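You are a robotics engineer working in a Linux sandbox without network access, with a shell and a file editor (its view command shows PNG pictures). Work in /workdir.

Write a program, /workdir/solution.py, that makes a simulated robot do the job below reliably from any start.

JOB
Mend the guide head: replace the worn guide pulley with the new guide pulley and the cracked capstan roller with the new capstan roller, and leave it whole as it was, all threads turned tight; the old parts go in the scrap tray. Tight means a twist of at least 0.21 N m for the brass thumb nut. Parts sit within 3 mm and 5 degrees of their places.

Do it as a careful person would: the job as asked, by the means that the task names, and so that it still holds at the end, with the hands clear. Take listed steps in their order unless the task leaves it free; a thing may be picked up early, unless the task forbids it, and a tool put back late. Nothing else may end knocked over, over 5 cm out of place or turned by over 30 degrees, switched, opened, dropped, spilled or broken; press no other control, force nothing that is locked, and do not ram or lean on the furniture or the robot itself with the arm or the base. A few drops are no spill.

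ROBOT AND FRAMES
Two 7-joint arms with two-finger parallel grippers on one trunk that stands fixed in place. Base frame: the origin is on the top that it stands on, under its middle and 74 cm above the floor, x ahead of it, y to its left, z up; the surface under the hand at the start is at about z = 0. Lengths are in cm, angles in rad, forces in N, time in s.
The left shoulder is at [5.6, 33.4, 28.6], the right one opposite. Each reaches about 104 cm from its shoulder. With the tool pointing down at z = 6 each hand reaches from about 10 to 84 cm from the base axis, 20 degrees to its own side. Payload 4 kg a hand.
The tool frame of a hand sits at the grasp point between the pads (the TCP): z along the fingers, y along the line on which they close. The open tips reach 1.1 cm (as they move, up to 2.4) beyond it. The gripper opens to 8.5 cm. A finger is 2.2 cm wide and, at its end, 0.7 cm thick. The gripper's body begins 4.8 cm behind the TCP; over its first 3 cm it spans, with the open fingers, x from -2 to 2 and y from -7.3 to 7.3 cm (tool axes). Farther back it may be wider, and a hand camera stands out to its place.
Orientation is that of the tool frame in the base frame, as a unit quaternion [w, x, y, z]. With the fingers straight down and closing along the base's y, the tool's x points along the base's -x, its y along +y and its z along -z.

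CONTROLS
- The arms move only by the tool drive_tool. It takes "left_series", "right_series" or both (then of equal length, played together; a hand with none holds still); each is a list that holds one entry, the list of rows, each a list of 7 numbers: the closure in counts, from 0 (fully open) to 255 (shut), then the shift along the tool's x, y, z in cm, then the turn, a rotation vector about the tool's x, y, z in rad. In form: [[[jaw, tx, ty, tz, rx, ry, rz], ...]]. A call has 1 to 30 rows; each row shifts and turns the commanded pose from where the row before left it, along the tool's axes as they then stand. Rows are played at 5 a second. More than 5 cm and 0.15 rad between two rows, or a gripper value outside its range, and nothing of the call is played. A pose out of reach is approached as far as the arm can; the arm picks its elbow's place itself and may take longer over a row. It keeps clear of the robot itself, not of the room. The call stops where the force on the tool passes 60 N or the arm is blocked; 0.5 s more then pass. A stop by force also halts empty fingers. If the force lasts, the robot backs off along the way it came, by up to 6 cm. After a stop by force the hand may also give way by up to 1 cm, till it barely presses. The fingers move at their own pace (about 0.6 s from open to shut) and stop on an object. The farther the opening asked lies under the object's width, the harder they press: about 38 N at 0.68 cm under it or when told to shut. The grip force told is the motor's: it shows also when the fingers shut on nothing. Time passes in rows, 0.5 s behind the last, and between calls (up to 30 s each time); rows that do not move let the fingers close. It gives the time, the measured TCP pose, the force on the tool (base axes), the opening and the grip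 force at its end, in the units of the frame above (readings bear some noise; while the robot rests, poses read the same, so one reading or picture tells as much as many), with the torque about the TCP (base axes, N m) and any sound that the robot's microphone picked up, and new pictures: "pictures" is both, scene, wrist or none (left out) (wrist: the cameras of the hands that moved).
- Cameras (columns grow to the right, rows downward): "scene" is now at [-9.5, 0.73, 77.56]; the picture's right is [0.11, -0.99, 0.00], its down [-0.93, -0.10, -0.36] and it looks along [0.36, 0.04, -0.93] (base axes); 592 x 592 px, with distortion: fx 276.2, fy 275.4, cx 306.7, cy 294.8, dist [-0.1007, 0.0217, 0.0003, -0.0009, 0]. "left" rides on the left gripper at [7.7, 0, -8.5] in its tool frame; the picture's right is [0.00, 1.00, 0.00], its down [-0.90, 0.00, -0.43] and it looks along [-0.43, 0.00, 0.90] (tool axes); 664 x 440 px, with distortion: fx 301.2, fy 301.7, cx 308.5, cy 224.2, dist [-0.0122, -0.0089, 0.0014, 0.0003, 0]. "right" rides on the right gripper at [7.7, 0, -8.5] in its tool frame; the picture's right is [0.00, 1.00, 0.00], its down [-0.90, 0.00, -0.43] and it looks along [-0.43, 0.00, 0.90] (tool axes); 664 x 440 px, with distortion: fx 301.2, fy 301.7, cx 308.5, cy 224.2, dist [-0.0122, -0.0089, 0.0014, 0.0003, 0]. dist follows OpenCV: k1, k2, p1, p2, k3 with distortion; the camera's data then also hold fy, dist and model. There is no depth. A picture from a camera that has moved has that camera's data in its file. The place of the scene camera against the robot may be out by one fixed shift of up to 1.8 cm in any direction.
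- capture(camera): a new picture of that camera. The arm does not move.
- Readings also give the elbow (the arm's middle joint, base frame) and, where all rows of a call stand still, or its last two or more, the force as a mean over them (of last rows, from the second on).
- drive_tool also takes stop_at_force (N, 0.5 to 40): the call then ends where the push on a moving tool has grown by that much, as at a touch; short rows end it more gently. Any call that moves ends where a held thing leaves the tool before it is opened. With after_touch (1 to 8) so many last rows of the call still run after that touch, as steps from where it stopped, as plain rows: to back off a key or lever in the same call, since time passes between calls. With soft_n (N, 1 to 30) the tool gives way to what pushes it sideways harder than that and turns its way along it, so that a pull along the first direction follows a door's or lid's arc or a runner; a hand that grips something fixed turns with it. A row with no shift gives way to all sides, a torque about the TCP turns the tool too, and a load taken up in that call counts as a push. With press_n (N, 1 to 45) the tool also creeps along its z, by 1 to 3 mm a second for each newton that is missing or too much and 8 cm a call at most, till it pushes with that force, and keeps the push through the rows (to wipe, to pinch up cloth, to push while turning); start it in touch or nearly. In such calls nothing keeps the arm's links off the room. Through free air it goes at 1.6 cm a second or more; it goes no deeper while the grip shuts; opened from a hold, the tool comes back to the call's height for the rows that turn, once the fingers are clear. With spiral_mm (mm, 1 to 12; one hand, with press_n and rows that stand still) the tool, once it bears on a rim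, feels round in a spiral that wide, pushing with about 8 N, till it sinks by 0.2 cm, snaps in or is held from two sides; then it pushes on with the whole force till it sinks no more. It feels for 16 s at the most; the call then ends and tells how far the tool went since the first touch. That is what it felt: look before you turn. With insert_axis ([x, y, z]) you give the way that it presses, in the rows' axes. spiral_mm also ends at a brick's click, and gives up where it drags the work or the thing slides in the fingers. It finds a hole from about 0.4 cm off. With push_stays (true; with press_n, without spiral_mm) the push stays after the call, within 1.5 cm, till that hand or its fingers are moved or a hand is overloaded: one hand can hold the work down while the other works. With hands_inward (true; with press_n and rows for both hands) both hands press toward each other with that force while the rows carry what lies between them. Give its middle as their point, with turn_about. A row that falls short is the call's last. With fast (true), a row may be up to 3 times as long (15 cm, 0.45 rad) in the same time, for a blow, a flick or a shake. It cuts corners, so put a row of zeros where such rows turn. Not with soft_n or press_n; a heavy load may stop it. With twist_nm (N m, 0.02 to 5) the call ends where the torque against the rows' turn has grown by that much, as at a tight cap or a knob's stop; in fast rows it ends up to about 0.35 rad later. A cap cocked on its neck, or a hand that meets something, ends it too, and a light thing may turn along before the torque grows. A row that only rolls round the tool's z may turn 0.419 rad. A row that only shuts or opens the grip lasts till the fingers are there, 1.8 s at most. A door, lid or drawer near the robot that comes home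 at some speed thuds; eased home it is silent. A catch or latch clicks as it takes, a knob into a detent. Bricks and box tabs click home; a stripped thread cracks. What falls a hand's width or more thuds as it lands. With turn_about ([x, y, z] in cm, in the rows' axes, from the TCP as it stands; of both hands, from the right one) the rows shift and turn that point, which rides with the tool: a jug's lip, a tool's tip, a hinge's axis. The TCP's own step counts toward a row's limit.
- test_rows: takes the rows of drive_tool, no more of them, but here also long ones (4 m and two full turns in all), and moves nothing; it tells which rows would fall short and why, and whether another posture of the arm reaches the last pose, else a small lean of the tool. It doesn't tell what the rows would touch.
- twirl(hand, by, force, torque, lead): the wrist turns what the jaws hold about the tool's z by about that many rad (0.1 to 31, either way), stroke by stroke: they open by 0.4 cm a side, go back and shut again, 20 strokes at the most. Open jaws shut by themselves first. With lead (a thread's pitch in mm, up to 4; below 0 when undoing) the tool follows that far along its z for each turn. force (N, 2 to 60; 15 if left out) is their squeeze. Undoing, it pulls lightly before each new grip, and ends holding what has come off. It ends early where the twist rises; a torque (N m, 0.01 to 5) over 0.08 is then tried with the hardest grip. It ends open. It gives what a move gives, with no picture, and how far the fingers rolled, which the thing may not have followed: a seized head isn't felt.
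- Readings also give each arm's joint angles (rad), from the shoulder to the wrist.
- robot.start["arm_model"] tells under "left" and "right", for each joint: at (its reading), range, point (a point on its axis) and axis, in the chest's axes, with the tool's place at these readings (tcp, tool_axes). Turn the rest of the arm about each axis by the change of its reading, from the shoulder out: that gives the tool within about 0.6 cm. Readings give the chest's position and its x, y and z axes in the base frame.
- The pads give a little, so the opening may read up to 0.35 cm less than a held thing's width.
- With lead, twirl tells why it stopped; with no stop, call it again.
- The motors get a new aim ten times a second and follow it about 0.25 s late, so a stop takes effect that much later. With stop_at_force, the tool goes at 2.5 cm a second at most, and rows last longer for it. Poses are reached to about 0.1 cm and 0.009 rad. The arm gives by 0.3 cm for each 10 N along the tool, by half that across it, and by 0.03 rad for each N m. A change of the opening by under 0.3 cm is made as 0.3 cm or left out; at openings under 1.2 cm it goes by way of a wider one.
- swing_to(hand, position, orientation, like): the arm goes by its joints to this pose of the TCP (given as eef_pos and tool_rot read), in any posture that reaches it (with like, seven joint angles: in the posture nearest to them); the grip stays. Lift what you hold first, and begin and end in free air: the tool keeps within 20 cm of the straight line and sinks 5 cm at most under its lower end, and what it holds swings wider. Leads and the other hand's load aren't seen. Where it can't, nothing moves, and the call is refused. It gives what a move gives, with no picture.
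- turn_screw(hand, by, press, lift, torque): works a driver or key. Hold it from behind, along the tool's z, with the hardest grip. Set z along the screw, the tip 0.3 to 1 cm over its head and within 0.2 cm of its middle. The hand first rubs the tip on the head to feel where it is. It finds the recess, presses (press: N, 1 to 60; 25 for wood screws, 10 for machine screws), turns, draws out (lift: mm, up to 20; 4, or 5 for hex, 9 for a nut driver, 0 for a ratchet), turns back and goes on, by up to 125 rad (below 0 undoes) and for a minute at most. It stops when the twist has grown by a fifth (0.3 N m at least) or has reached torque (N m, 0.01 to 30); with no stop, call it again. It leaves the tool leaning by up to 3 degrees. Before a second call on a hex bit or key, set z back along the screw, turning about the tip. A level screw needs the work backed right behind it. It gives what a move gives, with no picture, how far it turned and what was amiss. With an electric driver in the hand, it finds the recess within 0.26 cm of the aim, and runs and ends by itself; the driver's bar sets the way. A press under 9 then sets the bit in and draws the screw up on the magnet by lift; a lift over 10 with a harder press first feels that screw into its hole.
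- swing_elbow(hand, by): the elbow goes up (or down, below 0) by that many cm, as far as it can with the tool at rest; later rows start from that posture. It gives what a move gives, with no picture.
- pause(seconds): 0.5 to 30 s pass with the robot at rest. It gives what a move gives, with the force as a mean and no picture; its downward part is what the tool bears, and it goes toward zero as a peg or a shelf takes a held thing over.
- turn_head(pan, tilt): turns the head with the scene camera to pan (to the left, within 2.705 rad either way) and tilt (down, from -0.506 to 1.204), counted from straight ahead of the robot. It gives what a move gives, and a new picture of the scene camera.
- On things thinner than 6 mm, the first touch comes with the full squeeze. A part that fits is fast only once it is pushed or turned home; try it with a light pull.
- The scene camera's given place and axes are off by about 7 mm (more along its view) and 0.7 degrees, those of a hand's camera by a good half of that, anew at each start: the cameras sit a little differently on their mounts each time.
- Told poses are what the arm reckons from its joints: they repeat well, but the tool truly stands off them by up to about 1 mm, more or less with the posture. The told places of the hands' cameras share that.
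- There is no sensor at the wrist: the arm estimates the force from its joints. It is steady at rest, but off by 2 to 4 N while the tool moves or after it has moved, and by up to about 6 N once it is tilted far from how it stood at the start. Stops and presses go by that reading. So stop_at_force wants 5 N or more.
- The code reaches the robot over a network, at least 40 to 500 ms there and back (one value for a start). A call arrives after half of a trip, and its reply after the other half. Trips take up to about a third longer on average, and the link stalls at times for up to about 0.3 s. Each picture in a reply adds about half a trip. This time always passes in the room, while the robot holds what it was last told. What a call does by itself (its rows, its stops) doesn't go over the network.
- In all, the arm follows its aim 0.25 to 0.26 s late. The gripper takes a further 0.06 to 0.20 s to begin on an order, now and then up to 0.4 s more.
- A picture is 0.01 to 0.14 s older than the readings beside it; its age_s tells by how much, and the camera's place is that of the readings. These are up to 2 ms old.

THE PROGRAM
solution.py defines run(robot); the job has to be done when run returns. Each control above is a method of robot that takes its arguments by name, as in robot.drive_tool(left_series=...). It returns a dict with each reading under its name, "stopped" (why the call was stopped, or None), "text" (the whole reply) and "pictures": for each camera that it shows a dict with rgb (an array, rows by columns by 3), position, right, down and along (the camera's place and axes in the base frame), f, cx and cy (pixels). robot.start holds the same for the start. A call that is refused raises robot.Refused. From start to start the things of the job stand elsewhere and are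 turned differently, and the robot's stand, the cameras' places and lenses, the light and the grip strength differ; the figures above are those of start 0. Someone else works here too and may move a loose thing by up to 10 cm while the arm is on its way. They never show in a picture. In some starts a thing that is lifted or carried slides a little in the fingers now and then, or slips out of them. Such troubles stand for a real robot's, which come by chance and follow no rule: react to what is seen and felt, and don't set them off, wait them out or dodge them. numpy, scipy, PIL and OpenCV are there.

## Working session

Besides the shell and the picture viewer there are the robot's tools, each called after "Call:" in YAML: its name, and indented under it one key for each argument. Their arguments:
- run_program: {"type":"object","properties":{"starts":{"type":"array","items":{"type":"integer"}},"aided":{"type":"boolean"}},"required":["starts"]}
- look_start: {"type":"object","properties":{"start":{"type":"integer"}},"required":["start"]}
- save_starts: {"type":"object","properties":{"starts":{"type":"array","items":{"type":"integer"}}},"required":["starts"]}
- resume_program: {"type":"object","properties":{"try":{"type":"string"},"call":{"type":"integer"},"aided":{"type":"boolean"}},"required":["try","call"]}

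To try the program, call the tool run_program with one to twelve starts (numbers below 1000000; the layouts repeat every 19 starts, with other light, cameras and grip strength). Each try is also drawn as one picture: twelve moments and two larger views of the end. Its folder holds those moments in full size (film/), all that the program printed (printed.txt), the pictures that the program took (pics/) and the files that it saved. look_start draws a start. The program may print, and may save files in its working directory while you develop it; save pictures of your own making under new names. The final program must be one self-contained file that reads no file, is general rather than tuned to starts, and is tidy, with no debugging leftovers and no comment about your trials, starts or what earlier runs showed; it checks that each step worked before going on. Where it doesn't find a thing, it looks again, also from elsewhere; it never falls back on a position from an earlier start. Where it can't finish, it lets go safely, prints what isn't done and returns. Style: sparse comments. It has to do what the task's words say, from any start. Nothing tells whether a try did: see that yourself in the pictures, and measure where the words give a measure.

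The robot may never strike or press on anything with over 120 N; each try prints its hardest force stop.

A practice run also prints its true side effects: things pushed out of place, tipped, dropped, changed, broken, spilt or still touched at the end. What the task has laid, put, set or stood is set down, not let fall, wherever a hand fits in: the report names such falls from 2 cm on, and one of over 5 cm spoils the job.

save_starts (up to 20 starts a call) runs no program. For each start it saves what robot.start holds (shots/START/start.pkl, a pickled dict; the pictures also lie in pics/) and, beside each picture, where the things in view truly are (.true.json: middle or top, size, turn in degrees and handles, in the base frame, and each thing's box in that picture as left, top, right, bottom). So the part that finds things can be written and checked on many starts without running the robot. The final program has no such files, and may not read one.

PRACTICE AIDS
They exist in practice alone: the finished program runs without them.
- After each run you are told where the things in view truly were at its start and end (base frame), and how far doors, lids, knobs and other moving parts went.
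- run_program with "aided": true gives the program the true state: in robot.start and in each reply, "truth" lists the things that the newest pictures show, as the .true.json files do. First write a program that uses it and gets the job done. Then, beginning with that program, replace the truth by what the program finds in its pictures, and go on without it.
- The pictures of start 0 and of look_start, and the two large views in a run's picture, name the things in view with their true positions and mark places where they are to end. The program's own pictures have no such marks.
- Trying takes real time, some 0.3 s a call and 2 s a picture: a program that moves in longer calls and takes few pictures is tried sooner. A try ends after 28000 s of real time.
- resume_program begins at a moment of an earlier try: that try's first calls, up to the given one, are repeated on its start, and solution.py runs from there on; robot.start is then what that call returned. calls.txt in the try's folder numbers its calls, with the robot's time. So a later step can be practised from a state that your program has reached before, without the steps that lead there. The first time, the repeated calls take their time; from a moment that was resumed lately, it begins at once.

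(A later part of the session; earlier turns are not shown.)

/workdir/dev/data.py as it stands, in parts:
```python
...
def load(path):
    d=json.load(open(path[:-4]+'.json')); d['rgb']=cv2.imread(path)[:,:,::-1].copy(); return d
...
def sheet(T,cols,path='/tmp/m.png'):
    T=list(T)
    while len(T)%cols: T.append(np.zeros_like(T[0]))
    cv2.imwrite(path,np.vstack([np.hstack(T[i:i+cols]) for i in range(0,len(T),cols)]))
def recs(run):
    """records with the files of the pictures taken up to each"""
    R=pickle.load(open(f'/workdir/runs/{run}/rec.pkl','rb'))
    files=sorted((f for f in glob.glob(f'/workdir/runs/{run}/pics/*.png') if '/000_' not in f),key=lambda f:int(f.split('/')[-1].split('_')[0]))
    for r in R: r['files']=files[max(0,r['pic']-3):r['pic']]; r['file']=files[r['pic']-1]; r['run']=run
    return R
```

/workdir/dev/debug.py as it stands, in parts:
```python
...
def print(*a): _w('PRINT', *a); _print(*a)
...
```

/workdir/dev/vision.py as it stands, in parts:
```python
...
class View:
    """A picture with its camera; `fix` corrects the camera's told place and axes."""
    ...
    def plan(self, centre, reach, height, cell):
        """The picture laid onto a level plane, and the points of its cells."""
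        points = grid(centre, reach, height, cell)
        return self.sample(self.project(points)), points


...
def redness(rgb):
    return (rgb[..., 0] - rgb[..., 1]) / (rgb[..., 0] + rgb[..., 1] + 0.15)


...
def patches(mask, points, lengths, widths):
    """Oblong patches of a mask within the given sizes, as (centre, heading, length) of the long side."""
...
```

```bash
cd /workdir; grep -v -E "^   #|undo|spin" runs/021_start21/log.txt | cut -c1-200 | sed -n '12,200p'
```

```text
[101 269s] set_down [17.01 16.23  0.  ] 270.18 lean 0.05 []
[103 275s] inspect True [0.18 0.03 2.6 ] was [0.  0.  2.6] tilt [-0.33  0.4 ] q 1.00 w 2.76 err [-0.05  0.26  0.03] tilt 1 yaw -4.0
[109 285s] spot brass thumb nut True from z 12.03 [16.99 16.16  0.  ] q 1.00 err [-0.01  0.16 -0.05] tilt 0 yaw -4.0
[109 285s] STEP take off the bridge bar
[115 293s] plate [30.53 10.31] 270.09 seat moved [0.02 0.08]
[122 300s] set_down [ 50.03 -19.69   0.  ] 270.09 lean -0.00 []
PRINT set_aside bridge bar: it slipped out of the fingers
[123 302s] RECOVER
[132 309s] study bridge bar [38.03  5.91  0.  ] 3 True q 1.00 [38.37  5.88  0.5 ] [0. 0. 1.] fallen False err [0.27 0.18 0.  ] tilt 180 yaw -90.0
[132 309s] STEP scrap the worn guide pulley
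[137 315s] plate [30.54 10.28] 270.09 seat moved [ 0.02 -0.02]
[144 325s] set_down [28.22 32.03  0.4 ] -89.99 lean 0.00 []
[146 328s] inspect True [-0.05 -0.    2.44] was [-0.02  0.    2.44] tilt [-0.07 -0.47] q 1.00 w 4.67 err [0.   0.12 0.01] tilt 1 yaw -90.0
[152 336s] spot worn guide pulley True from z 12.01 [28.16 32.07  0.4 ] q 1.00 err [-0.04  0.17  0.  ] tilt 0 yaw -90.0
[154 339s] STEP fit the new guide pulley
[156 342s] plate [30.55 10.3 ] 270.21 seat moved [0.02 0.01]
[158 344s] spot new guide pulley True from z 20.05 [ 40.35 -11.52   0.  ] q 0.35 err [0.05 0.28 0.  ] tilt 0 yaw 30.0
[159 344s] grip right turn 30.00 lean 0.00 open 6.72 room 3.21 cost 0.06
[161 348s] spot new guide pulley True from z 9.33 [ 40.37 -11.59   0.  ] q 1.00 err [0.07 0.21 0.  ] tilt 0 yaw 30.0
[163 349s] spot new guide pulley False from z 5.36 [ 40.37 -11.59   0.  ]
PRINT mount new guide pulley: it has been moved
[163 349s] RECOVER
[167 353s] plate [30.56 10.3 ] 270.21 seat moved [0.01 0.  ]
[169 355s] spot new guide pulley True from z 19.93 [ 41.58 -20.9    0.  ] q 0.00 err [-0.02  0.3   0.  ] tilt 0 yaw 35.0
[170 355s] grip right turn 0.00 lean 0.00 open 6.72 room 7.27 cost 0.00
[172 359s] spot new guide pulley True from z 9.32 [ 41.63 -21.05   0.  ] q 1.00 err [0.03 0.15 0.  ] tilt 0 yaw 35.0
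[174 360s] spot new guide pulley True from z 5.34 [ 41.67 -21.07   0.  ] q 1.00 err [0.07 0.13 0.  ] tilt 0 yaw 35.0
[176 362s] spot new guide pulley True from z 2.38 [ 41.63 -21.06   0.  ] q 1.00 err [0.03 0.14 0.  ] tilt 0 yaw 35.0
PRINT mount new guide pulley: it slipped out of the fingers
[178 366s] RECOVER
[181 369s] plate [30.51 10.32] 270.27 seat moved [-0.04  0.02]
[189 378s] study new guide pulley [ 39.41 -25.48   0.  ] 3 True q 0.85 [ 39.5 -25.6   1.1] [0. 0. 1.] fallen False err [0.1 0.1 0. ] tilt 180 yaw -89.0
[190 378s] grip right turn 0.00 lean 0.00 open 6.72 room 9.72 cost 0.00
[192 384s] spot new guide pulley True from z 9.34 [ 39.47 -25.53   0.  ] q 1.00 err [0.07 0.17 0.  ] tilt 180 yaw -89.0
[194 385s] spot new guide pulley True from z 5.37 [ 39.49 -25.53   0.  ] q 1.00 err [0.09 0.17 0.  ] tilt 180 yaw -89.0
[196 388s] spot new guide pulley True from z 2.41 [ 39.46 -25.5    0.  ] q 1.00 err [0.06 0.2  0.  ] tilt 180 yaw -89.0
[200 393s] inspect True [ 0.08 -0.01  2.41] was [0.08 0.   2.41] tilt [-0.34 -0.07] q 1.00 w 4.67 err [-0.02  0.19 -0.01] tilt 180 yaw -89.0
[204 397s] hover [ 0.09 -0.08  3.55]
[205 402s] push 0.01 [-1.9  3.1  2.6] stopped in row 23 (right hand): the force on the tool changed by as much as was asked; the commanded pose now lies on the row's line, as far along as the tool got
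[206 402s] inspect True [0.05 0.03 2.41] was [ 0.08 -0.01  2.41] tilt [-0.06 -0.19] q 0.85 w 4.67 err [0.07 0.19 0.01] tilt 179 yaw -89.0
[206 402s] seated [ 0.03 -0.04  0.01] 0.68
[210 405s] plate [30.55 10.28] 270.17 seat moved [ 0.02 -0.04]
[212 407s]   seat error [-0.01  0.01 -0.07]
[212 407s] check new guide pulley True q 1.00 err [0.06 0.18 0.  ] tilt 179 yaw -89.0
[212 407s] STEP scrap the cracked capstan roller
[219 415s] plate [30.55 10.3 ] 270.26 seat moved [0.01 0.02]
[226 425s] set_down [33.66 36.44  0.4 ] -89.98 lean 12.00 []
[228 427s] inspect True [-0.24  0.02  2.68] was [-0.15 -0.    2.68] tilt [12.9  -0.25] q 1.00 w 5.08 err [-0.04  0.17  0.05] tilt 0 yaw -91.0
[234 436s] spot cracked capstan roller True from z 11.90 [33.61 36.56  0.4 ] q 1.00 err [0.01 0.16 0.  ] tilt 0 yaw -91.0
[236 439s] STEP fit the new capstan roller
[240 446s] plate [30.54 10.3 ] 270.25 seat moved [-0.02 -0.01]
[242 449s] spot new capstan roller True from z 20.01 [ 29.39 -11.83   0.  ] q 1.00 err [0.09 0.17 0.  ] tilt 0 yaw -62.0
[243 449s] grip right turn 0.00 lean 0.00 open 7.12 room 4.11 cost 0.00
[245 451s] spot new capstan roller True from z 9.35 [ 29.38 -11.84   0.  ] q 1.00 err [0.08 0.16 0.  ] tilt 0 yaw -62.0
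[247 452s] spot new capstan roller True from z 5.43 [ 29.37 -11.83   0.  ] q 1.00 err [0.07 0.17 0.  ] tilt 0 yaw -62.0
[249 454s] spot new capstan roller True from z 2.39 [ 29.36 -11.79   0.  ] q 1.00 err [0.06 0.21 0.  ] tilt 0 yaw -62.0
[253 460s] inspect True [ 0.11 -0.04  2.41] was [0.1  0.   2.41] tilt [-0.31 -0.16] q 1.00 w 5.13 err [ 0.03  0.17 -0.02] tilt 1 yaw -62.0
[257 463s] hover [ 0.03 -0.01  3.55]
[258 467s] push 0.69 [-1.   3.9 -0.6] stopped in row 18 (right hand): the force on the tool changed by as much as was asked; the commanded pose now lies on the row's line, as far along as the tool got
[259 469s] push 0.04 [-3.1 -0.9 10.4] None
[260 469s] inspect True [0.08 0.03 2.41] was [ 0.11 -0.04  2.41] tilt [-0.19 -0.2 ] q 0.85 w 5.13 err [0.07 0.21 0.04] tilt 0 yaw -61.0
[260 469s] seated [0.03 0.01 0.04] 0.12
[266 476s] plate [30.56 10.29] 270.29 seat moved [ 0.02 -0.01]
[268 477s]   seat error [ 0. -0.  0.]
[268 477s] check new capstan roller True q 1.00 err [0.06 0.19 0.  ] tilt 0 yaw -61.0
[268 477s] STEP refit the bridge bar
[272 482s] plate [30.56 10.26] 270.24 seat moved [ 0.   -0.03]
[274 484s] spot bridge bar True from z 20.03 [38.14  5.91  0.  ] q 0.81 err [0.04 0.21 0.  ] tilt 180 yaw -90.0
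[275 484s] grip right turn 0.00 lean 15.00 open 4.40 room -0.50 cost 9.93
[277 490s] spot bridge bar True from z 9.81 [38.16  5.86  0.  ] q 1.00 err [0.06 0.16 0.  ] tilt 180 yaw -90.0
[279 491s] spot bridge bar True from z 4.56 [38.17  5.84  0.  ] q 1.00 err [0.07 0.14 0.  ] tilt 180 yaw -90.0
[281 493s] spot bridge bar True from z 2.73 [38.18  5.83  0.  ] q 0.96 err [0.08 0.13 0.  ] tilt 180 yaw -90.0
[284 497s] set_down [ 38.06 -16.74   0.  ] 270.24 lean 15.03 []
[286 503s] inspect True [ 0.02 -0.02  2.89] was [-0.14  0.    2.8 ] tilt [15.08 -0.24] q 0.93 w 2.39 err [ 0.08  0.19 -0.05] tilt 180 yaw 90.0
[292 513s] spot bridge bar True from z 17.06 [ 38.02 -16.76   0.  ] q 1.00 err [0.02 0.14 0.  ] tilt 180 yaw 90.0
[294 515s] spot bridge bar True from z 19.92 [ 38.03 -16.63   0.  ] q 0.85 err [0.03 0.27 0.  ] tilt 180 yaw 90.0
[295 515s] grip right turn 0.00 lean 0.00 open 4.40 room 4.70 cost 0.00
[297 518s] spot bridge bar True from z 9.58 [ 38.04 -16.76   0.  ] q 1.00 err [0.04 0.14 0.  ] tilt 180 yaw 90.0
[299 519s] spot bridge bar True from z 4.34 [ 38.04 -16.74   0.  ] q 0.93 err [0.04 0.16 0.  ] tilt 180 yaw 90.0
[301 521s] spot bridge bar True from z 2.54 [ 38.03 -16.74   0.  ] q 0.96 err [0.03 0.16 0.  ] tilt 180 yaw 90.0
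[305 527s] inspect True [-0.09 -0.01  2.76] was [-0.    0.    2.55] tilt [ 0.27 -0.15] q 0.94 w 2.39 err [ 0.02  0.17 -0.05] tilt 180 yaw 91.0
[309 531s] hover [0.   0.04 2.1 ]
[310 535s] push -0.05 [-1.9  1.5  0.3] stopped in row 16 (right hand): the force on the tool changed by as much as was asked; the commanded pose now lies on the row's line, as far along as the tool go
[311 535s] inspect True [-0.02  0.03  2.71] was [-0.09 -0.01  2.76] tilt [-0.   0.2] q 0.93 w 2.39 err [ 0.04  0.15 -0.  ] tilt 180 yaw 90.0
[311 535s] seated [ 0.08  0.1  -0.  ] 0.39
[317 540s] plate [30.56 10.29] 270.26 seat moved [0.   0.03]
[319 543s]   seat error [ 0.07  0.04 -0.05]
[319 543s] check bridge bar True q 0.90 err [-0.04  0.09  0.  ] tilt 180 yaw 90.0
[319 543s] STEP screw a thumb nut tight
[321 544s] plate [30.59 10.26] 270.20 seat moved [ 0.02 -0.03]
[323 547s] spot brass thumb nut True from z 19.94 [20.1 -6.4  0. ] q 1.00 err [ 0.1   0.2  -0.05] tilt 0 yaw -17.0
[324 547s] grip right turn 0.00 lean 0.00 open 4.70 room 4.52 cost 0.00
[326 549s] spot brass thumb nut True from z 9.63 [20.07 -6.4   0.  ] q 1.00 err [ 0.07  0.2  -0.05] tilt 0 yaw -17.0
[328 550s] spot brass thumb nut True from z 4.90 [20.05 -6.41  0.  ] q 1.00 err [ 0.05  0.19 -0.05] tilt 0 yaw -17.0
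[330 552s] spot brass thumb nut True from z 2.57 [20.07 -6.4   0.  ] q 1.00 err [ 0.07  0.2  -0.05] tilt 0 yaw -17.0
[334 558s] inspect True [-0.16  0.02  2.62] was [-0.01 -0.    2.62] tilt [0.51 1.09] q 0.83 w 2.69 err [ 0.06  0.07 -0.  ] tilt 0 yaw 80.0
[339 564s] touch True 5.21 [ 0.03 -0.08  0.61] [-0.9  0.7  0.2]
[340 565s] press 5.21 [-1.2  0.3  2.4]
[342 573s] first 5.14 [-0.03 -0.08  0.54] [-2.3 -1.5  1.7] [20.21, -15.09, 63.9]
[346 577s] pull True 1.90 -0.10
[379 659s] test 15.00 [-0.03 -0.    2.69] [-1.4 -1.4 -0.9] 0 [36.38, -24.6, 56.5]
[384 667s] test 0.23 [-0.    0.06  2.71] [-1.   0.4  0.6] 1 [43.69, -27.11, 46.42]
[389 673s] test 1.13 [-0.03  0.03  2.75] [-2.2  1.4 -1.9] 2 [44.69, -27.28, 44.1]
[394 679s] test 1.50 [0.01 0.02 2.72] [-1.9  1.8  0.9] 3 [45.11, -27.1, 42.99]
[399 685s] test 1.16 [0.02 0.04 2.74] [-1.2  2.1  0.6] 4 [45.42, -27.2, 42.1]
[404 692s] plate [30.62 10.38] 270.11 seat moved [0.01 0.11]
[406 693s]   seat error [-0.02 -0.01 -0.1 ]
[406 693s] check brass thumb nut True q 1.00 err [0.04 0.18 0.05] tilt 0 yaw 61.0
[406 693s] STEP screw a thumb nut tight
[408 695s] plate [30.61 10.37] 270.14 seat moved [-0.01 -0.01]
[410 698s] spot brass thumb nut True from z 19.97 [16.98 16.2   0.  ] q 1.00 err [-0.02  0.2  -0.05] tilt 0 yaw -4.0
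[411 698s] grip right turn 0.00 lean 0.00 open 4.70 room 5.06 cost 0.00
[413 700s] spot brass thumb nut True from z 9.57 [17.   16.18  0.  ] q 1.00 err [-0.    0.18 -0.05] tilt 0 yaw -4.0
[415 701s] spot brass thumb nut True from z 4.91 [17.01 16.18  0.  ] q 1.00 err [ 0.01  0.18 -0.05] tilt 0 yaw -4.0
[417 703s] spot brass thumb nut True from z 2.63 [17.   16.17  0.  ] q 1.00 err [-0.    0.17 -0.05] tilt 0 yaw -4.0
PRINT screw_on brass thumb nut: it slipped out of the fingers
[419 705s] RECOVER
[422 708s] plate [30.6  10.36] 270.18 seat moved [-0.02 -0.01]
[430 717s] study brass thumb nut [32.18 -3.    0.  ] 3 True q 0.81 [30.63  0.32  5.12] [ 0.   -0.02  1.  ] fallen True err [ 0.03  0.12 -0.18] tilt 0 yaw 61.0
[431 717s] grip right turn 0.00 lean 0.00 open 4.70 room 0.80 cost 0.76
PRINT screw_on brass thumb nut: it is wedged
[438 740s] RECOVER
[441 743s] plate [30.57 10.21] 270.21 seat moved [-0.04 -0.15]
[449 751s] study brass thumb nut [30.63  0.16  4.37] 6 True q 0.77 [30.65  0.14  5.14] [-0.    0.01  1.  ] fallen True err [ 0.05  0.14 -0.16] tilt 0 yaw 61.0
[450 751s] grip right turn 15.00 lean 0.00 open 4.70 room 0.77 cost 0.84
PRINT screw_on brass thumb nut: it is wedged
[457 789s] RECOVER
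[460 792s] plate [30.67 10.07] 270.17 seat moved [ 0.11 -0.14]
[468 801s] study brass thumb nut [30.67  0.01  5.34] 6 True q 0.78 [30.73 -0.02  5.15] [-0.    0.01  1.  ] fallen True err [ 0.03  0.08 -0.15] tilt 0 yaw 61.0
[469 801s] grip right turn 15.00 lean 0.00 open 4.70 room 0.80 cost 0.80
PRINT screw_on brass thumb nut: it is wedged
[476 838s] RECOVER
[479 842s] plate [30.68  9.83] 270.29 seat moved [-0.01 -0.25]
[487 850s] study brass thumb nut [30.74 -0.23  4.47] 6 True q 0.52 [30.84 -0.36  4.28] [-0.08  0.18  0.98] fallen True err [ 0.14 -0.06 -1.02] tilt 0 yaw 61.0
[488 850s] grip right turn 15.00 lean 0.00 open 4.70 room 0.61 cost 1.50
PRINT screw_on brass thumb nut: it is wedged
[495 890s] RECOVER
[498 893s] plate [29.9   9.88] 275.27 seat moved [-1.65  0.01]
[506 902s] study brass thumb nut [30.99 -0.56  4.26] 6 True q 0.51 [30.89 -0.3   4.34] [-0.1   0.18  0.98] fallen True err [ 0.09  0.   -0.96] tilt 0 yaw 66.0
[507 902s] grip right turn 15.00 lean 0.00 open 4.70 room 0.66 cost 1.40
PRINT screw_on brass thumb nut: it is wedged
[514 941s] RECOVER
[517 944s] plate [29.23  9.95] 279.82 seat moved [-1.46 -0.04]
[525 952s] study brass thumb nut [31.12 -0.32  3.62] 6 True q 0.55 [31.07 -0.13  4.66] [-0.14  0.2   0.97] fallen True err [ 0.17 -0.03 -0.64] tilt 0 yaw 70.0
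[526 952s] grip right turn 0.00 lean 0.00 open 4.70 room 0.50 cost 1.69
PRINT screw_on brass thumb nut: the fingers did not close on it
[530 993s] RECOVER
[534 1000s] plate [29.2   9.91] 279.96 seat moved [-0.06 -0.04]
[542 1008s] study brass thumb nut [31.18 -0.28  3.93] 6 True q 0.52 [30.99 -0.16  4.27] [-0.06  0.19  0.98] fallen True err [ 0.09 -0.06 -1.03] tilt 0 yaw 70.0
[543 1008s] grip right turn 0.00 lean 0.00 open 4.70 room 0.64 cost 1.42
PRINT screw_on brass thumb nut: it is wedged
PRINT Not done: screw a thumb nut tight; check the finished work
[550 1049s] RECOVER
```

View /workdir/runs/021_start21/film.png

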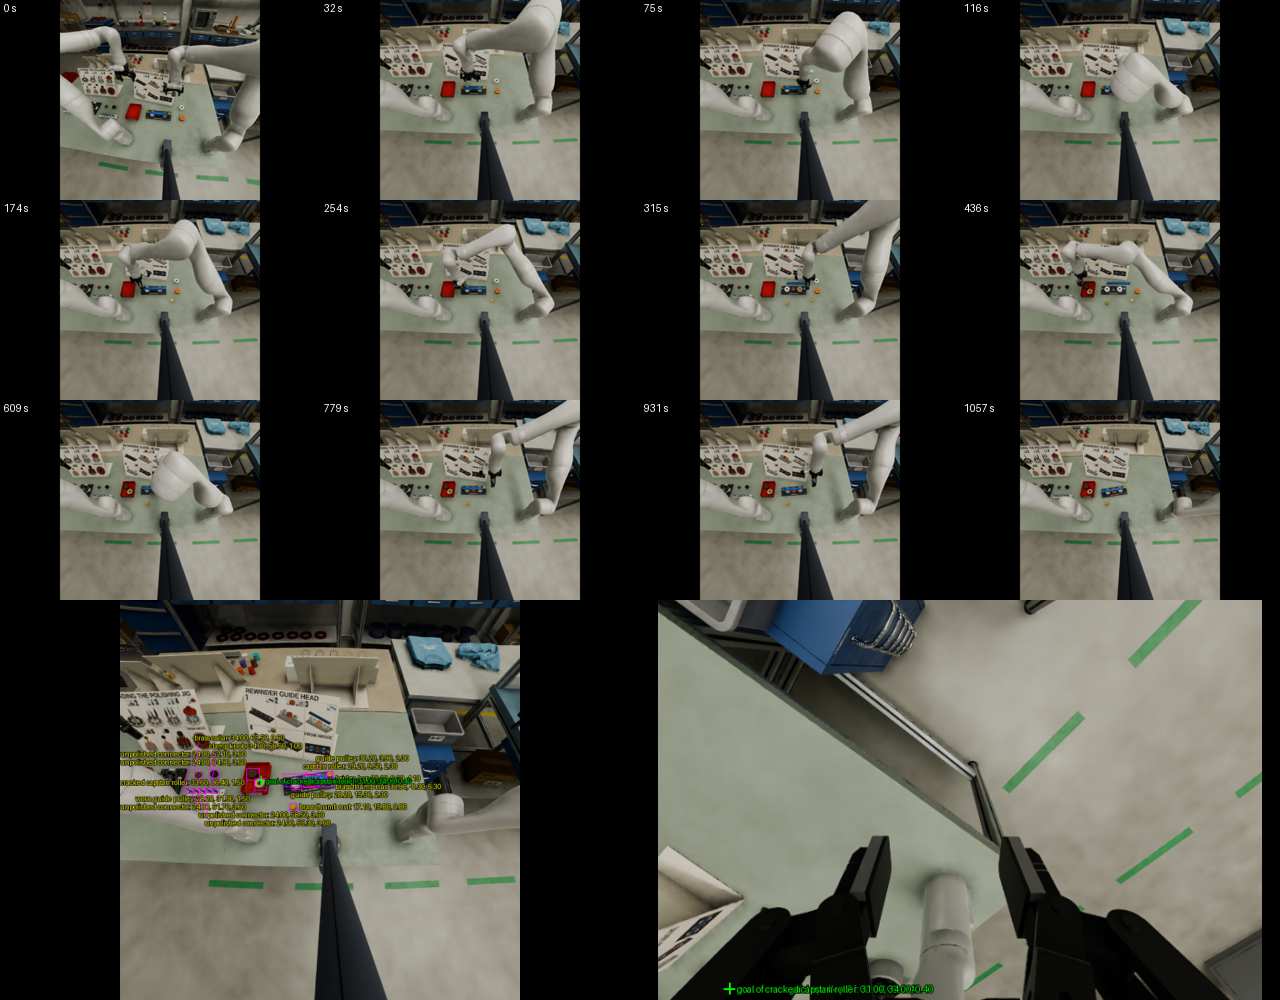

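```bash
cd /workdir; grep -v -E "^   #|undo|spot|plate \[" runs/021_start24/log.txt | cut -c1-170 | sed -n '1,200p'; grep -E "test|spin|pull|first|press|touch|survey" runs/021_start22/log.txt | cut -c1-150; grep -A1 -B3 "something lies" runs/021_start24/log.txt | cut -c1-250
```

```text
[0 0s] STEP find the guide head, the tray and the new parts
[21 48s] survey [30.58 -4.95  4.71] [31.35 19.4   3.13] [ 0.11  0.22 -0.11] [-0.04  0.25 -0.02] worn [ 30.59 -10.75   1.2 ] [ 26.07 -21.28   0.  ] [41.79 -6.63  0.  ]
[21 48s] STEP take off a thumb nut
[56 167s] pull False -0.90 0.67
[58 168s] set_down [ 36.58 -22.94   0.  ] 270.10 lean 0.19 []
[60 172s] inspect True [0.21 0.06 2.6 ] was [0.  0.  2.6] tilt [-0.35  0.26] q 1.00 w 2.76 err [ 0.09  0.07 -0.08] tilt 1 yaw 95.0
[66 182s] STEP take off a thumb nut
[101 305s] pull False -0.90 0.61
[103 306s] set_down [18.63  8.64  0.  ] 270.28 lean 0.09 []
[105 310s] inspect True [0.11 0.08 2.6 ] was [0.  0.  2.6] tilt [0.04 0.49] q 1.00 w 2.72 err [0.12 0.11 0.  ] tilt 1 yaw 69.0
[111 321s] STEP take off the bridge bar
[124 339s] set_down [20.17 -6.33  0.  ] 270.13 lean 0.16 []
[126 342s] inspect True [-0.04  0.08  2.59] was [-0.03 -0.    2.55] tilt [0.08 0.91] q 0.92 w 2.40 err [ 0.14  0.06 -0.03] tilt 0 yaw -90.0
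[132 352s] STEP scrap the worn guide pulley
[144 372s] set_down [28.37 16.89  0.4 ] -89.98 lean 0.00 []
[146 375s] inspect True [-0.01  0.05  2.5 ] was [-0.06  0.    2.5 ] tilt [-0.55 -0.64] q 1.00 w 4.68 err [ 0.06  0.15 -0.01] tilt 1 yaw -90.0
[154 387s] STEP fit the new guide pulley
[159 394s] grip right turn 0.00 lean -15.00 open 6.72 room 2.85 cost 0.73
[168 405s] set_down [ 36.71 -30.4    0.  ] 270.32 lean -15.03 []
[170 408s] inspect True [0.23 0.1  2.57] was [ 0.27 -0.    2.57] tilt [-14.96   0.18] q 1.00 w 4.80 err [0.16 0.15 0.02] tilt 0 yaw -26.0
[179 420s] grip right turn 0.00 lean 0.00 open 6.72 room 5.77 cost 0.00
PRINT mount new guide pulley: it has been moved
[183 424s] RECOVER
[190 433s] grip right turn -30.00 lean 0.00 open 6.72 room 2.78 cost 0.06
[200 446s] inspect True [-0.03  0.09  2.41] was [-0.05 -0.    2.41] tilt [0.2  0.16] q 1.00 w 4.80 err [0.13 0.07 0.06] tilt 0 yaw 3.0
[204 450s] hover [ 0.03 -0.01  3.5 ]
[205 455s] push 0.00 [ 0.6  0.1 -1.6] stopped in row 23 (right hand): the force on the tool changed by as much as was asked; the commanded pose now lies on the row's line
[206 455s] inspect True [-0.08  0.06  2.41] was [-0.03  0.09  2.41] tilt [0.74 0.17] q 0.89 w 4.80 err [0.06 0.03 0.  ] tilt 0 yaw 3.0
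[206 455s] seated [ 0.01 -0.01  0.  ] 0.77
[212 461s]   seat error [ 0.04  0.02 -0.01]
[212 461s] check new guide pulley True q 1.00 err [0.03 0.02 0.  ] tilt 0 yaw 3.0
[212 461s] STEP scrap the cracked capstan roller
[226 483s] set_down [36.75 15.96  0.4 ] -50.31 lean 0.00 []
[228 485s] inspect True [-0.08  0.11  2.45] was [-0.11  0.01  2.45] tilt [ 0.95 -0.65] q 1.00 w 5.08 err [ 0.12  0.04 -0.02] tilt 1 yaw -51.0
PRINT scrap cracked capstan roller: something lies where it was to go
[230 490s] RECOVER
[234 493s] set_down [33.75 21.17  0.4 ] -90.11 lean 0.00 [array([36.75, 15.96])]
[236 496s] inspect True [-0.09  0.12  2.45] was [-0.08  0.11  2.45] tilt [ 0.78 -0.78] q 1.00 w 5.08 err [ 0.09  0.12 -0.01] tilt 1 yaw -90.0
[244 508s] STEP fit the new capstan roller
[251 518s] grip right turn 45.00 lean 0.00 open 7.12 room 2.63 cost 0.09
[261 532s] inspect True [0.03 0.11 2.43] was [-0.02 -0.    2.43] tilt [0.19 0.15] q 1.00 w 5.16 err [0.16 0.1  0.03] tilt 0 yaw 71.0
[265 536s] hover [-0.   -0.02  3.52]
[266 542s] push 0.00 [ 0.7  1.1 -0.9] stopped in row 23 (right hand): the force on the tool changed by as much as was asked; the commanded pose now lies on the row's line
[267 542s] inspect True [0.   0.1  2.43] was [0.03 0.11 2.43] tilt [0.82 0.17] q 0.88 w 5.16 err [0.1  0.15 0.  ] tilt 0 yaw 70.0
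[267 542s] seated [0.01 0.02 0.  ] 0.58
[275 551s]   seat error [ 0.01 -0.03 -0.08]
[275 551s] check new capstan roller True q 1.00 err [0.06 0.08 0.  ] tilt 0 yaw 70.0
[275 551s] STEP refit the bridge bar
[282 558s] grip right turn 0.00 lean 0.00 open 4.40 room 2.49 cost 0.00
[292 569s] inspect True [-0.01  0.1   2.64] was [0.03 0.   2.59] tilt [-0.11  0.2 ] q 0.90 w 2.40 err [ 0.07  0.07 -0.01] tilt 0 yaw -90.0
[296 573s] hover [0.02 0.01 2.04]
[297 577s] push -0.05 [ 3.4 -0.6 -2.1] stopped in row 16 (right hand): the force on the tool changed by as much as was asked; the commanded pose now lies on the row's lin
[298 577s] inspect True [0.01 0.08 2.61] was [-0.01  0.1   2.64] tilt [-0.37  0.04] q 0.95 w 2.40 err [ 0.09  0.06 -0.02] tilt 0 yaw -90.0
[298 577s] seated [ 0.01  0.04 -0.02] 0.17
[306 586s]   seat error [ 0.02  0.01 -0.05]
[306 586s] check bridge bar True q 0.91 err [0.07 0.   0.  ] tilt 0 yaw -90.0
[306 586s] STEP screw a thumb nut tight
[311 590s] grip right turn 0.00 lean 0.00 open 4.70 room 4.86 cost 0.00
[321 603s] inspect True [-0.11  0.09  2.61] was [ 0.01 -0.    2.61] tilt [-0.39  0.8 ] q 0.97 w 2.76 err [ 0.04  0.12 -0.01] tilt 0 yaw 174.0
[326 609s] touch True 5.22 [0.03 0.   0.62] [ 1.6  0.3 -3.1]
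[327 610s] press 5.21 [ 1.2 -0.1 -0.3]
[329 618s] first 5.12 [-0.11 -0.04  0.52] [-2.9  1.5  2.2] [8.1, 3.0, 50.29]
[333 623s] pull True 1.80 -0.10
[338 635s] spin [-0.18  0.02  2.65] [-1.1 -3.3 -0.4] [8.69, 7.7, 39.0] 38.90
[342 648s] spin [-0.06  0.    2.59] [0.1 1.  0.6] [9.19, 8.0, 37.5] 39.00
[346 660s] spin [-0.17  0.02  2.64] [-3.1 -0.7  1.7] [8.88, 7.81, 38.71] 38.80
[350 672s] spin [-0.05  0.02  2.65] [ 0.9  0.9 -1.1] [8.89, 7.8, 38.4] 38.90
[354 684s] spin [-0.09  0.01  2.63] [-0.2  2.   1.5] [9.2, 7.98, 37.6] 39.00
[358 697s] spin [-0.12  0.04  2.6 ] [-2.2 -2.2  1.4] [8.9, 7.7, 38.9] 38.60
[362 709s] spin [-0.04  0.    2.66] [-0.2  1.3  1.2] [9.0, 7.71, 38.79] 38.20
[366 718s] test 15.00 [-0.04  0.    2.67] [ 0.5 -0.8 -1.8] 0 [13.91, -12.6, 64.58]
[371 726s] test 1.31 [-0.05  0.    2.64] [ 0.8 -0.5 -4.7] 1 [15.61, -15.6, 65.69]
[376 733s] test 4.59 [-0.06 -0.02  2.67] [ 1.4  1.5 -1.9] 2 [16.22, -16.59, 66.01]
[381 739s] test 7.78 [-0.04 -0.01  2.72] [ 0.8  0.7 -1.2] 3 [16.21, -16.82, 66.11]
[386 746s] test 9.52 [-0.02  0.05  2.71] [ 1.  -0.8 -3.6] 4 [16.3, -16.78, 66.01]
[393 753s]   seat error [-0.01  0.04 -0.07]
[393 753s] check brass thumb nut True q 1.00 err [0.07 0.09 0.05] tilt 0 yaw 164.0
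[393 753s] STEP screw a thumb nut tight
[398 758s] grip right turn 0.00 lean 0.00 open 4.70 room 4.02 cost 0.00
[408 772s] inspect True [-0.14  0.05  2.57] was [-0.   -0.    2.57] tilt [-0.23  0.44] q 0.92 w 2.72 err [0.07 0.12 0.01] tilt 0 yaw 168.0
[413 778s] touch True 5.16 [0.   0.07 0.56] [ 0.1  2.1 -1.1]
[414 779s] press 5.16 [-0.1  1.6  1.2]
[416 787s] first 5.07 [-0.15  0.03  0.47] [-1.  -0.6  0.7] [0.9, 4.39, 47.29]
[420 792s] pull True 0.60 -0.08
[425 805s] spin [-0.12 -0.05  2.61] [ 2.  -3.8 -2.1] [-0.7, 7.64, 37.5] 38.80
[429 818s] spin [-0.05  0.02  2.59] [ 0.3  0.7 -1.6] [-0.62, 7.52, 38.09] 38.30
[433 830s] spin [-0.07  0.02  2.57] [-1.3  1.  -1.8] [-0.69, 7.21, 39.1] 39.10
[437 843s] spin [0.03 0.04 2.58] [ 0.3  2.2 -1.5] [-0.5, 7.2, 39.21] 39.50
[441 856s] spin [-0.01  0.04  2.66] [ 1.7  0.6 -0.1] [-0.62, 7.1, 39.41] 38.80
[445 868s] spin [-0.05  0.    2.59] [-0.1 -0.9  0.5] [-0.7, 7.08, 39.39] 38.90
[449 881s] spin [-0.02  0.03  2.62] [0.1 2.8 2.1] [-0.6, 7.19, 39.29] 38.60
[453 890s] test 15.00 [-0.04 -0.03  2.66] [ 0.8  0.6 -1.2] 0 [8.99, -3.91, 58.9]
[458 898s] test 5.28 [-0.03  0.02  2.68] [ 1.4  0.5 -2.5] 1 [10.89, -5.41, 60.0]
[463 905s] test 14.07 [ 0.03 -0.05  2.74] [ 0.8 -0.2 -0.5] 2 [11.41, -5.91, 60.31]
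[468 913s] test 14.19 [-0.03  0.    2.73] [ 1.1  0.2 -2.2] 3 [11.6, -6.09, 60.5]
[473 920s] test 4.48 [-0.11  0.07  2.65] [ 0.1  0.6 -2. ] 4 [12.49, -6.72, 60.91]
[480 926s]   seat error [-0.01  0.07  0.01]
[480 926s] check brass thumb nut True q 1.00 err [0.13 0.02 0.05] tilt 0 yaw 152.0
[480 926s] STEP check the finished work
[492 942s]   seat error [-0.02  0.04 -0.04]
[492 942s] check bridge bar True q 0.74 err [0.14 0.01 0.  ] tilt 0 yaw -90.0
[492 942s] RECOVER
PRINT The guide head is mended.
[20 45s] survey [30.51 15.05  4.71] [31.87 39.64  3.12] [-0.18  0.35  0.18] [ 0.32 -0.14 -0.23] worn [30.52  9.25  1.2 ] [ 18.13 -11.9    0.  ] [18.2 
[55 155s] pull False 0.00 0.63
[100 291s] pull False 0.30 0.61
[131 343s] STEP scrap the worn guide pulley
[151 376s] spot worn guide pulley True from z 11.97 [28.3  36.96  0.4 ] q 1.00 err [0.   0.06 0.  ] tilt 0 yaw -90.0
[153 379s] STEP fit the new guide pulley
[157 386s] spot new guide pulley True from z 20.05 [ 18.12 -12.39   0.  ] q 1.00 err [0.02 0.11 0.  ] tilt 0 yaw -146.0
[160 390s] spot new guide pulley True from z 9.57 [ 18.15 -12.42   0.  ] q 1.00 err [0.05 0.08 0.  ] tilt 0 yaw -146.0
[162 391s] spot new guide pulley True from z 5.55 [ 18.12 -12.37   0.  ] q 1.00 err [0.02 0.13 0.  ] tilt 0 yaw -146.0
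[164 394s] spot new guide pulley True from z 2.63 [ 18.1 -12.4   0. ] q 1.00 err [-0.   0.1  0. ] tilt 0 yaw -146.0
[175 412s] spot new guide pulley True from z 12.05 [17.13  7.67  0.  ] q 1.00 err [0.03 0.07 0.  ] tilt 0 yaw -176.0
[177 415s] spot new guide pulley True from z 20.09 [17.13  7.72  0.  ] q 1.00 err [0.03 0.12 0.  ] tilt 0 yaw -176.0
[180 418s] spot new guide pulley True from z 9.35 [17.14  7.7   0.  ] q 1.00 err [0.04 0.1  0.  ] tilt 0 yaw -176.0
[182 420s] spot new guide pulley True from z 5.37 [17.14  7.72  0.  ] q 1.00 err [0.04 0.12 0.  ] tilt 0 yaw -176.0
[184 423s] spot new guide pulley True from z 2.38 [17.14  7.72  0.  ] q 1.00 err [0.04 0.12 0.  ] tilt 0 yaw -176.0
[200 445s] check new guide pulley True q 0.96 err [0.06 0.01 0.  ] tilt 0 yaw -161.0
[306 602s] touch True 5.18 [-0.02 -0.    0.58] [-2.3 -1.1 -0.2]
[307 602s] press 5.18 [-2.3 -1.2  3. ]
[309 611s] first 5.09 [-0.01 -0.12  0.49] [-3.9 -1.4  4. ] [20.3, -12.82, 62.57]
[313 616s] pull True 1.30 -0.10
[318 628s] spin [-0.03 -0.01  2.61] [-2.5 -4.7  1.5] [4.08, 0.1, 54.51] 43.60
[322 640s] spin [-0.06  0.09  2.64] [-1.5  0.4  1.3] [5.31, -1.0, 55.9] 43.50
[326 653s] spin [0.02 0.09 2.71] [-4.8 -1.1  1.8] [3.49, 0.6, 53.89] 43.50
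[330 664s] spin [-0.05  0.03  2.62] [-1.8 -2.8 -0.6] [4.51, -0.18, 54.89] 43.90
[334 676s] spin [0.01 0.03 2.6 ] [-1.6 -2.1  1.1] [5.11, -0.7, 55.49] 44.00
[338 687s] spin [-0.04 -0.02  2.5 ] [-0.9  1.6  1.1] [4.8, -0.4, 55.2] 43.90
[342 699s] spin [-0.15 -0.04  2.54] [-2.4 -2.7 -0.6] [4.99, -0.7, 55.6] 44.50
[346 707s] test 9.19 [-0.07 -0.07  2.65] [-2.3  2.1  1.1] 1 [36.21, -20.68, 55.19]
[351 715s] test 15.00 [-0.08 -0.    2.7 ] [-3.6  1.4  1.1] 0 [42.8, -22.69, 46.28]
[356 724s] test 12.78 [0.   0.03 2.7 ] [-2.   2.4  1. ] 1 [43.6, -22.81, 44.5]
[361 732s] test 15.00 [-0.07 -0.04  2.72] [0.1 2.6 0.2] 0 [43.79, -22.88, 44.01]
[366 740s] test 1.28 [-0.02  0.03  2.69] [-2.7  0.5  1.4] 1 [44.49, -22.81, 42.28]
[371 748s] test 15.00 [-0.02 -0.04  2.67] [-2.6  1.   1. ] 0 [44.59, -22.91, 42.21]
[376 756s] test 1.09 [-0.02 -0.02  2.67] [-1.7 -0.1  0.9] 1 [45.0, -22.8, 40.88]
[381 763s] test 1.45 [-0.03 -0.01  2.73] [-2.6  1.9  0.6] 2 [45.2, -22.71, 39.88]
[386 770s] test 0.67 [-0.02  0.05  2.73] [-1.7  0.1  0.5] 3 [45.41, -22.52, 39.12]
[391 778s] test 2.13 [-0.02 -0.05  2.72] [-2.  -0.4  0.1] 4 [45.59, -22.61, 38.48]
[418 816s] touch True 5.20 [-0.   0.   0.6] [-1.1  0.7  1.9]
[419 816s] press 5.20 [-1.1  0.   3.7]
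[421 825s] first 5.14 [-0.03 -0.05  0.54] [-2.4 -3.4  5.3] [31.3, -5.49, 48.0]
[425 830s] pull True 0.80 -0.10
[430 844s] spin [-0.03 -0.02  2.62] [-5.3 -4.6  2.5] [8.49, 4.5, 47.52] 43.70
[434 857s] spin [-0.03 -0.11  2.6 ] [-1.9 -4.1  0. ] [6.1, 6.1, 44.31] 43.30
[438 869s] spin [-0.02 -0.07  2.65] [-3.  -0.2  3.1] [5.88, 6.31, 43.57] 43.60
[442 882s] spin [-0.04 -0.06  2.63] [-1.1 -1.9  2.4] [6.51, 5.71, 45.01] 43.60
[446 894s] spin [-0.03 -0.12  2.55] [-0.7 -2.9  0. ] [6.09, 6.1, 44.22] 43.10
[450 906s] spin [-0.04 -0.02  2.55] [-1.8  0.3  1. ] [7.19, 5.41, 45.79] 43.40
[454 918s] spin [-0.07 -0.01  2.62] [-1.1 -0.3  1.2] [6.2, 6.08, 44.19] 43.60
[458 927s] test 15.00 [-0.04 -0.03  2.64] [-1.2  0.7  1.2] 0 [31.8, -5.19, 46.89]
[463 936s] test 0.39 [-0.02  0.02  2.69] [-2.5  0.5  0.9] 1 [34.5, -5.72, 43.31]
[468 943s] test 8.82 [0.02 0.05 2.69] [-0.1  1.4  0.2] 2 [34.79, -5.8, 42.9]
[473 952s] test 10.23 [0.01 0.02 2.73] [-1.7  1.5 -0.6] 3 [35.0, -5.8, 42.5]
[478 959s] test 10.17 [0.   0.01 2.65] [-2.7  1.5  0. ] 4 [35.19, -5.8, 41.89]
[489 972s] spot worn guide pulley True from z 20.02 [28.31 36.97  0.4 ] q 1.00 err [0.01 0.07 0.  ] tilt 0 yaw -90.0
[219 472s] plate [30.72 -4.87] 270.25 seat moved [0.02 0.01]
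[226 483s] set_down [36.75 15.96  0.4 ] -50.31 lean 0.00 []
[228 485s] inspect True [-0.08  0.11  2.45] was [-0.11  0.01  2.45] tilt [ 0.95 -0.65] q 1.00 w 5.08 err [ 0.12  0.04 -0.02] tilt 1 yaw -51.0
PRINT scrap cracked capstan roller: something lies where it was to go
[230 490s] RECOVER
```

```bash
cd /workdir; cat > /tmp/v1.py <<'E'
from data import *
T=[]
for run,name in (('021_start21','bridge bar'),('021_start22','bridge bar'),('021_start21','new guide pulley'),('021_start22','new guide pulley')):
    r=[r for r in recs(run) if r['name']==name and r['what']=='spot' and 9<r['pos'][2]<10][-1]
    im=cv2.imread(r['file']); T.append(cv2.resize(im[0:330,200:420],None,fx=1.6,fy=1.6,interpolation=cv2.INTER_CUBIC))
for run,name in (('021_start21','bridge bar'),('021_start22','bridge bar'),('021_start21','new guide pulley'),('021_start22','new guide pulley')):
    r=[r for r in recs(run) if r['name']==name and r['what']=='spot' and 4<r['pos'][2]<6][-1]
    im=cv2.imread(r['file']); T.append(cv2.resize(im[0:330,200:420],None,fx=1.6,fy=1.6,interpolation=cv2.INTER_CUBIC))
sheet(T,4)
E
dev/py /tmp/v1.py
```

```text
(no output)
```

View /tmp/m.png

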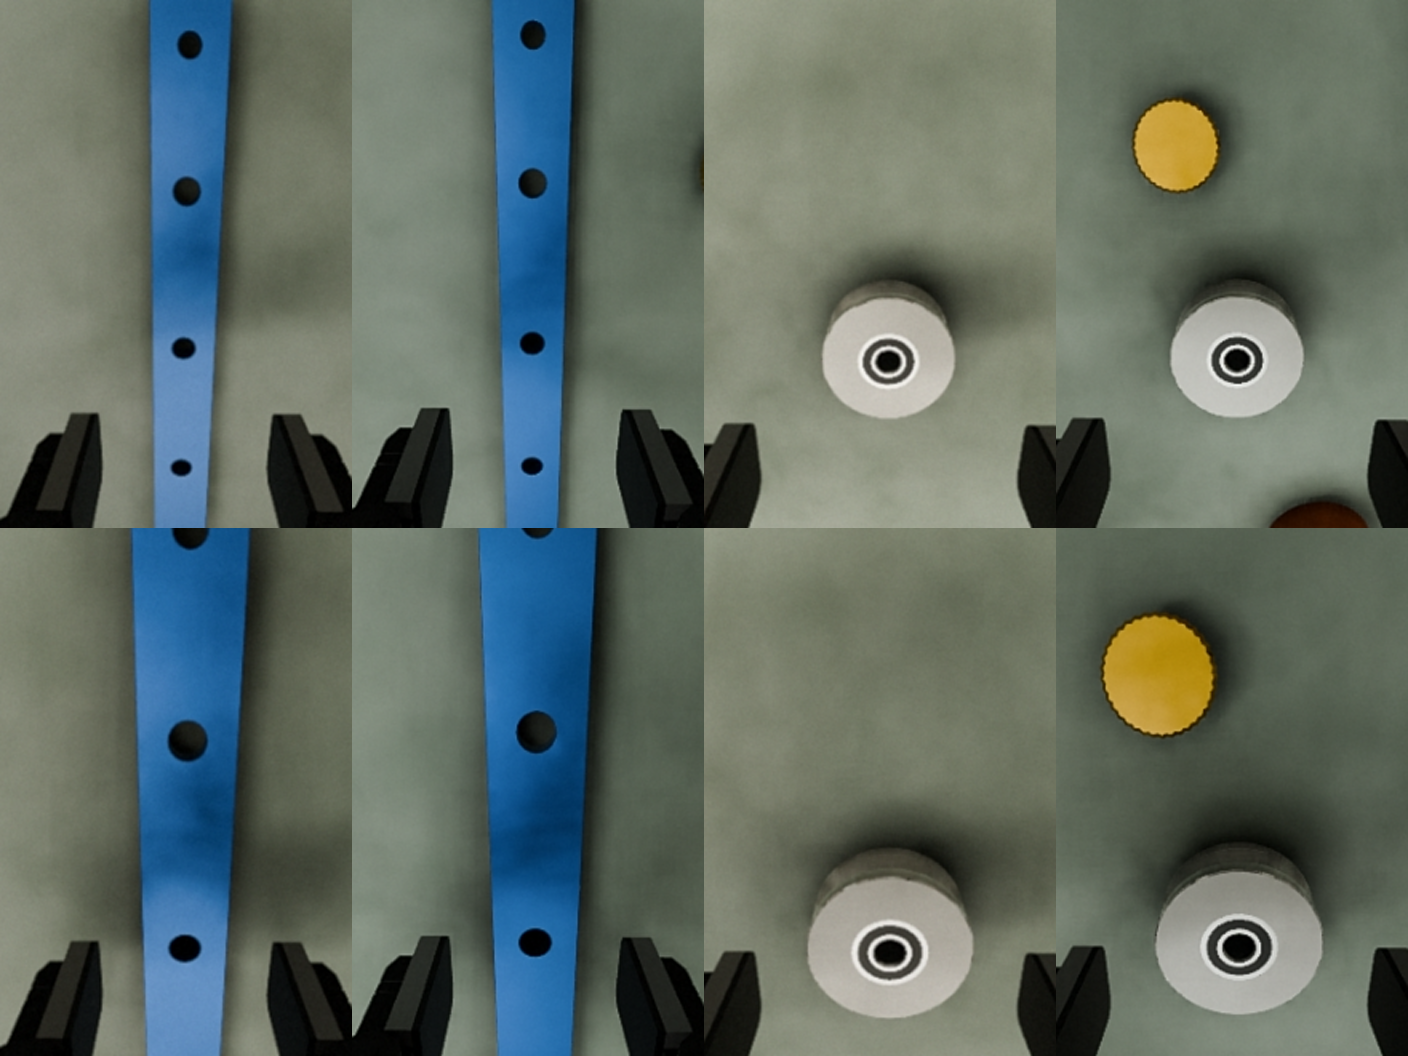

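```bash
cd /workdir; sed -n 212,222p runs/021_start24/calls.txt; cat > /tmp/v2.py <<'E'
from data import *
from job import *
R=recs('021_start24'); r=[r for r in R if r['n']==212][0]
files=sorted((f for f in glob.glob('/workdir/runs/021_start24/pics/*.png') if '/000_' not in f),key=lambda f:int(f.split('/')[-1].split('_')[0]))
f=files[r['pic']]; print(f)
v=View(load(f),r['fix']); image,points=v.plan(r['tray'],24,2.5,0.25)
print(patches(redness(image)>0.45,points,(5,40),(5,40)))
a=cv2.imread(f); b=cv2.resize(np.uint8(np.clip(redness(image),0,1)*255),(440,440)); c=cv2.resize(np.uint8(redness(image)>0.45)*255,(440,440))
cv2.imwrite('/tmp/m.png',np.hstack([a,cv2.cvtColor(b,8),cv2.cvtColor(c,8)]))
E
dev/py /tmp/v2.py
```

```text
212 461.6 s capture
213 465.1 s drive_tool
214 465.2 s capture
215 465.6 s test_rows
216 469.4 s drive_tool
217 469.6 s capture
218 471.8 s drive_tool
219 472.0 s capture
220 474.0 s drive_tool
221 474.9 s drive_tool
222 477.2 s drive_tool
/workdir/runs/021_start24/pics/255_right.png
[(array([33.781, 15.545]), 0.659848294074652, 19.340059280395508)]
```

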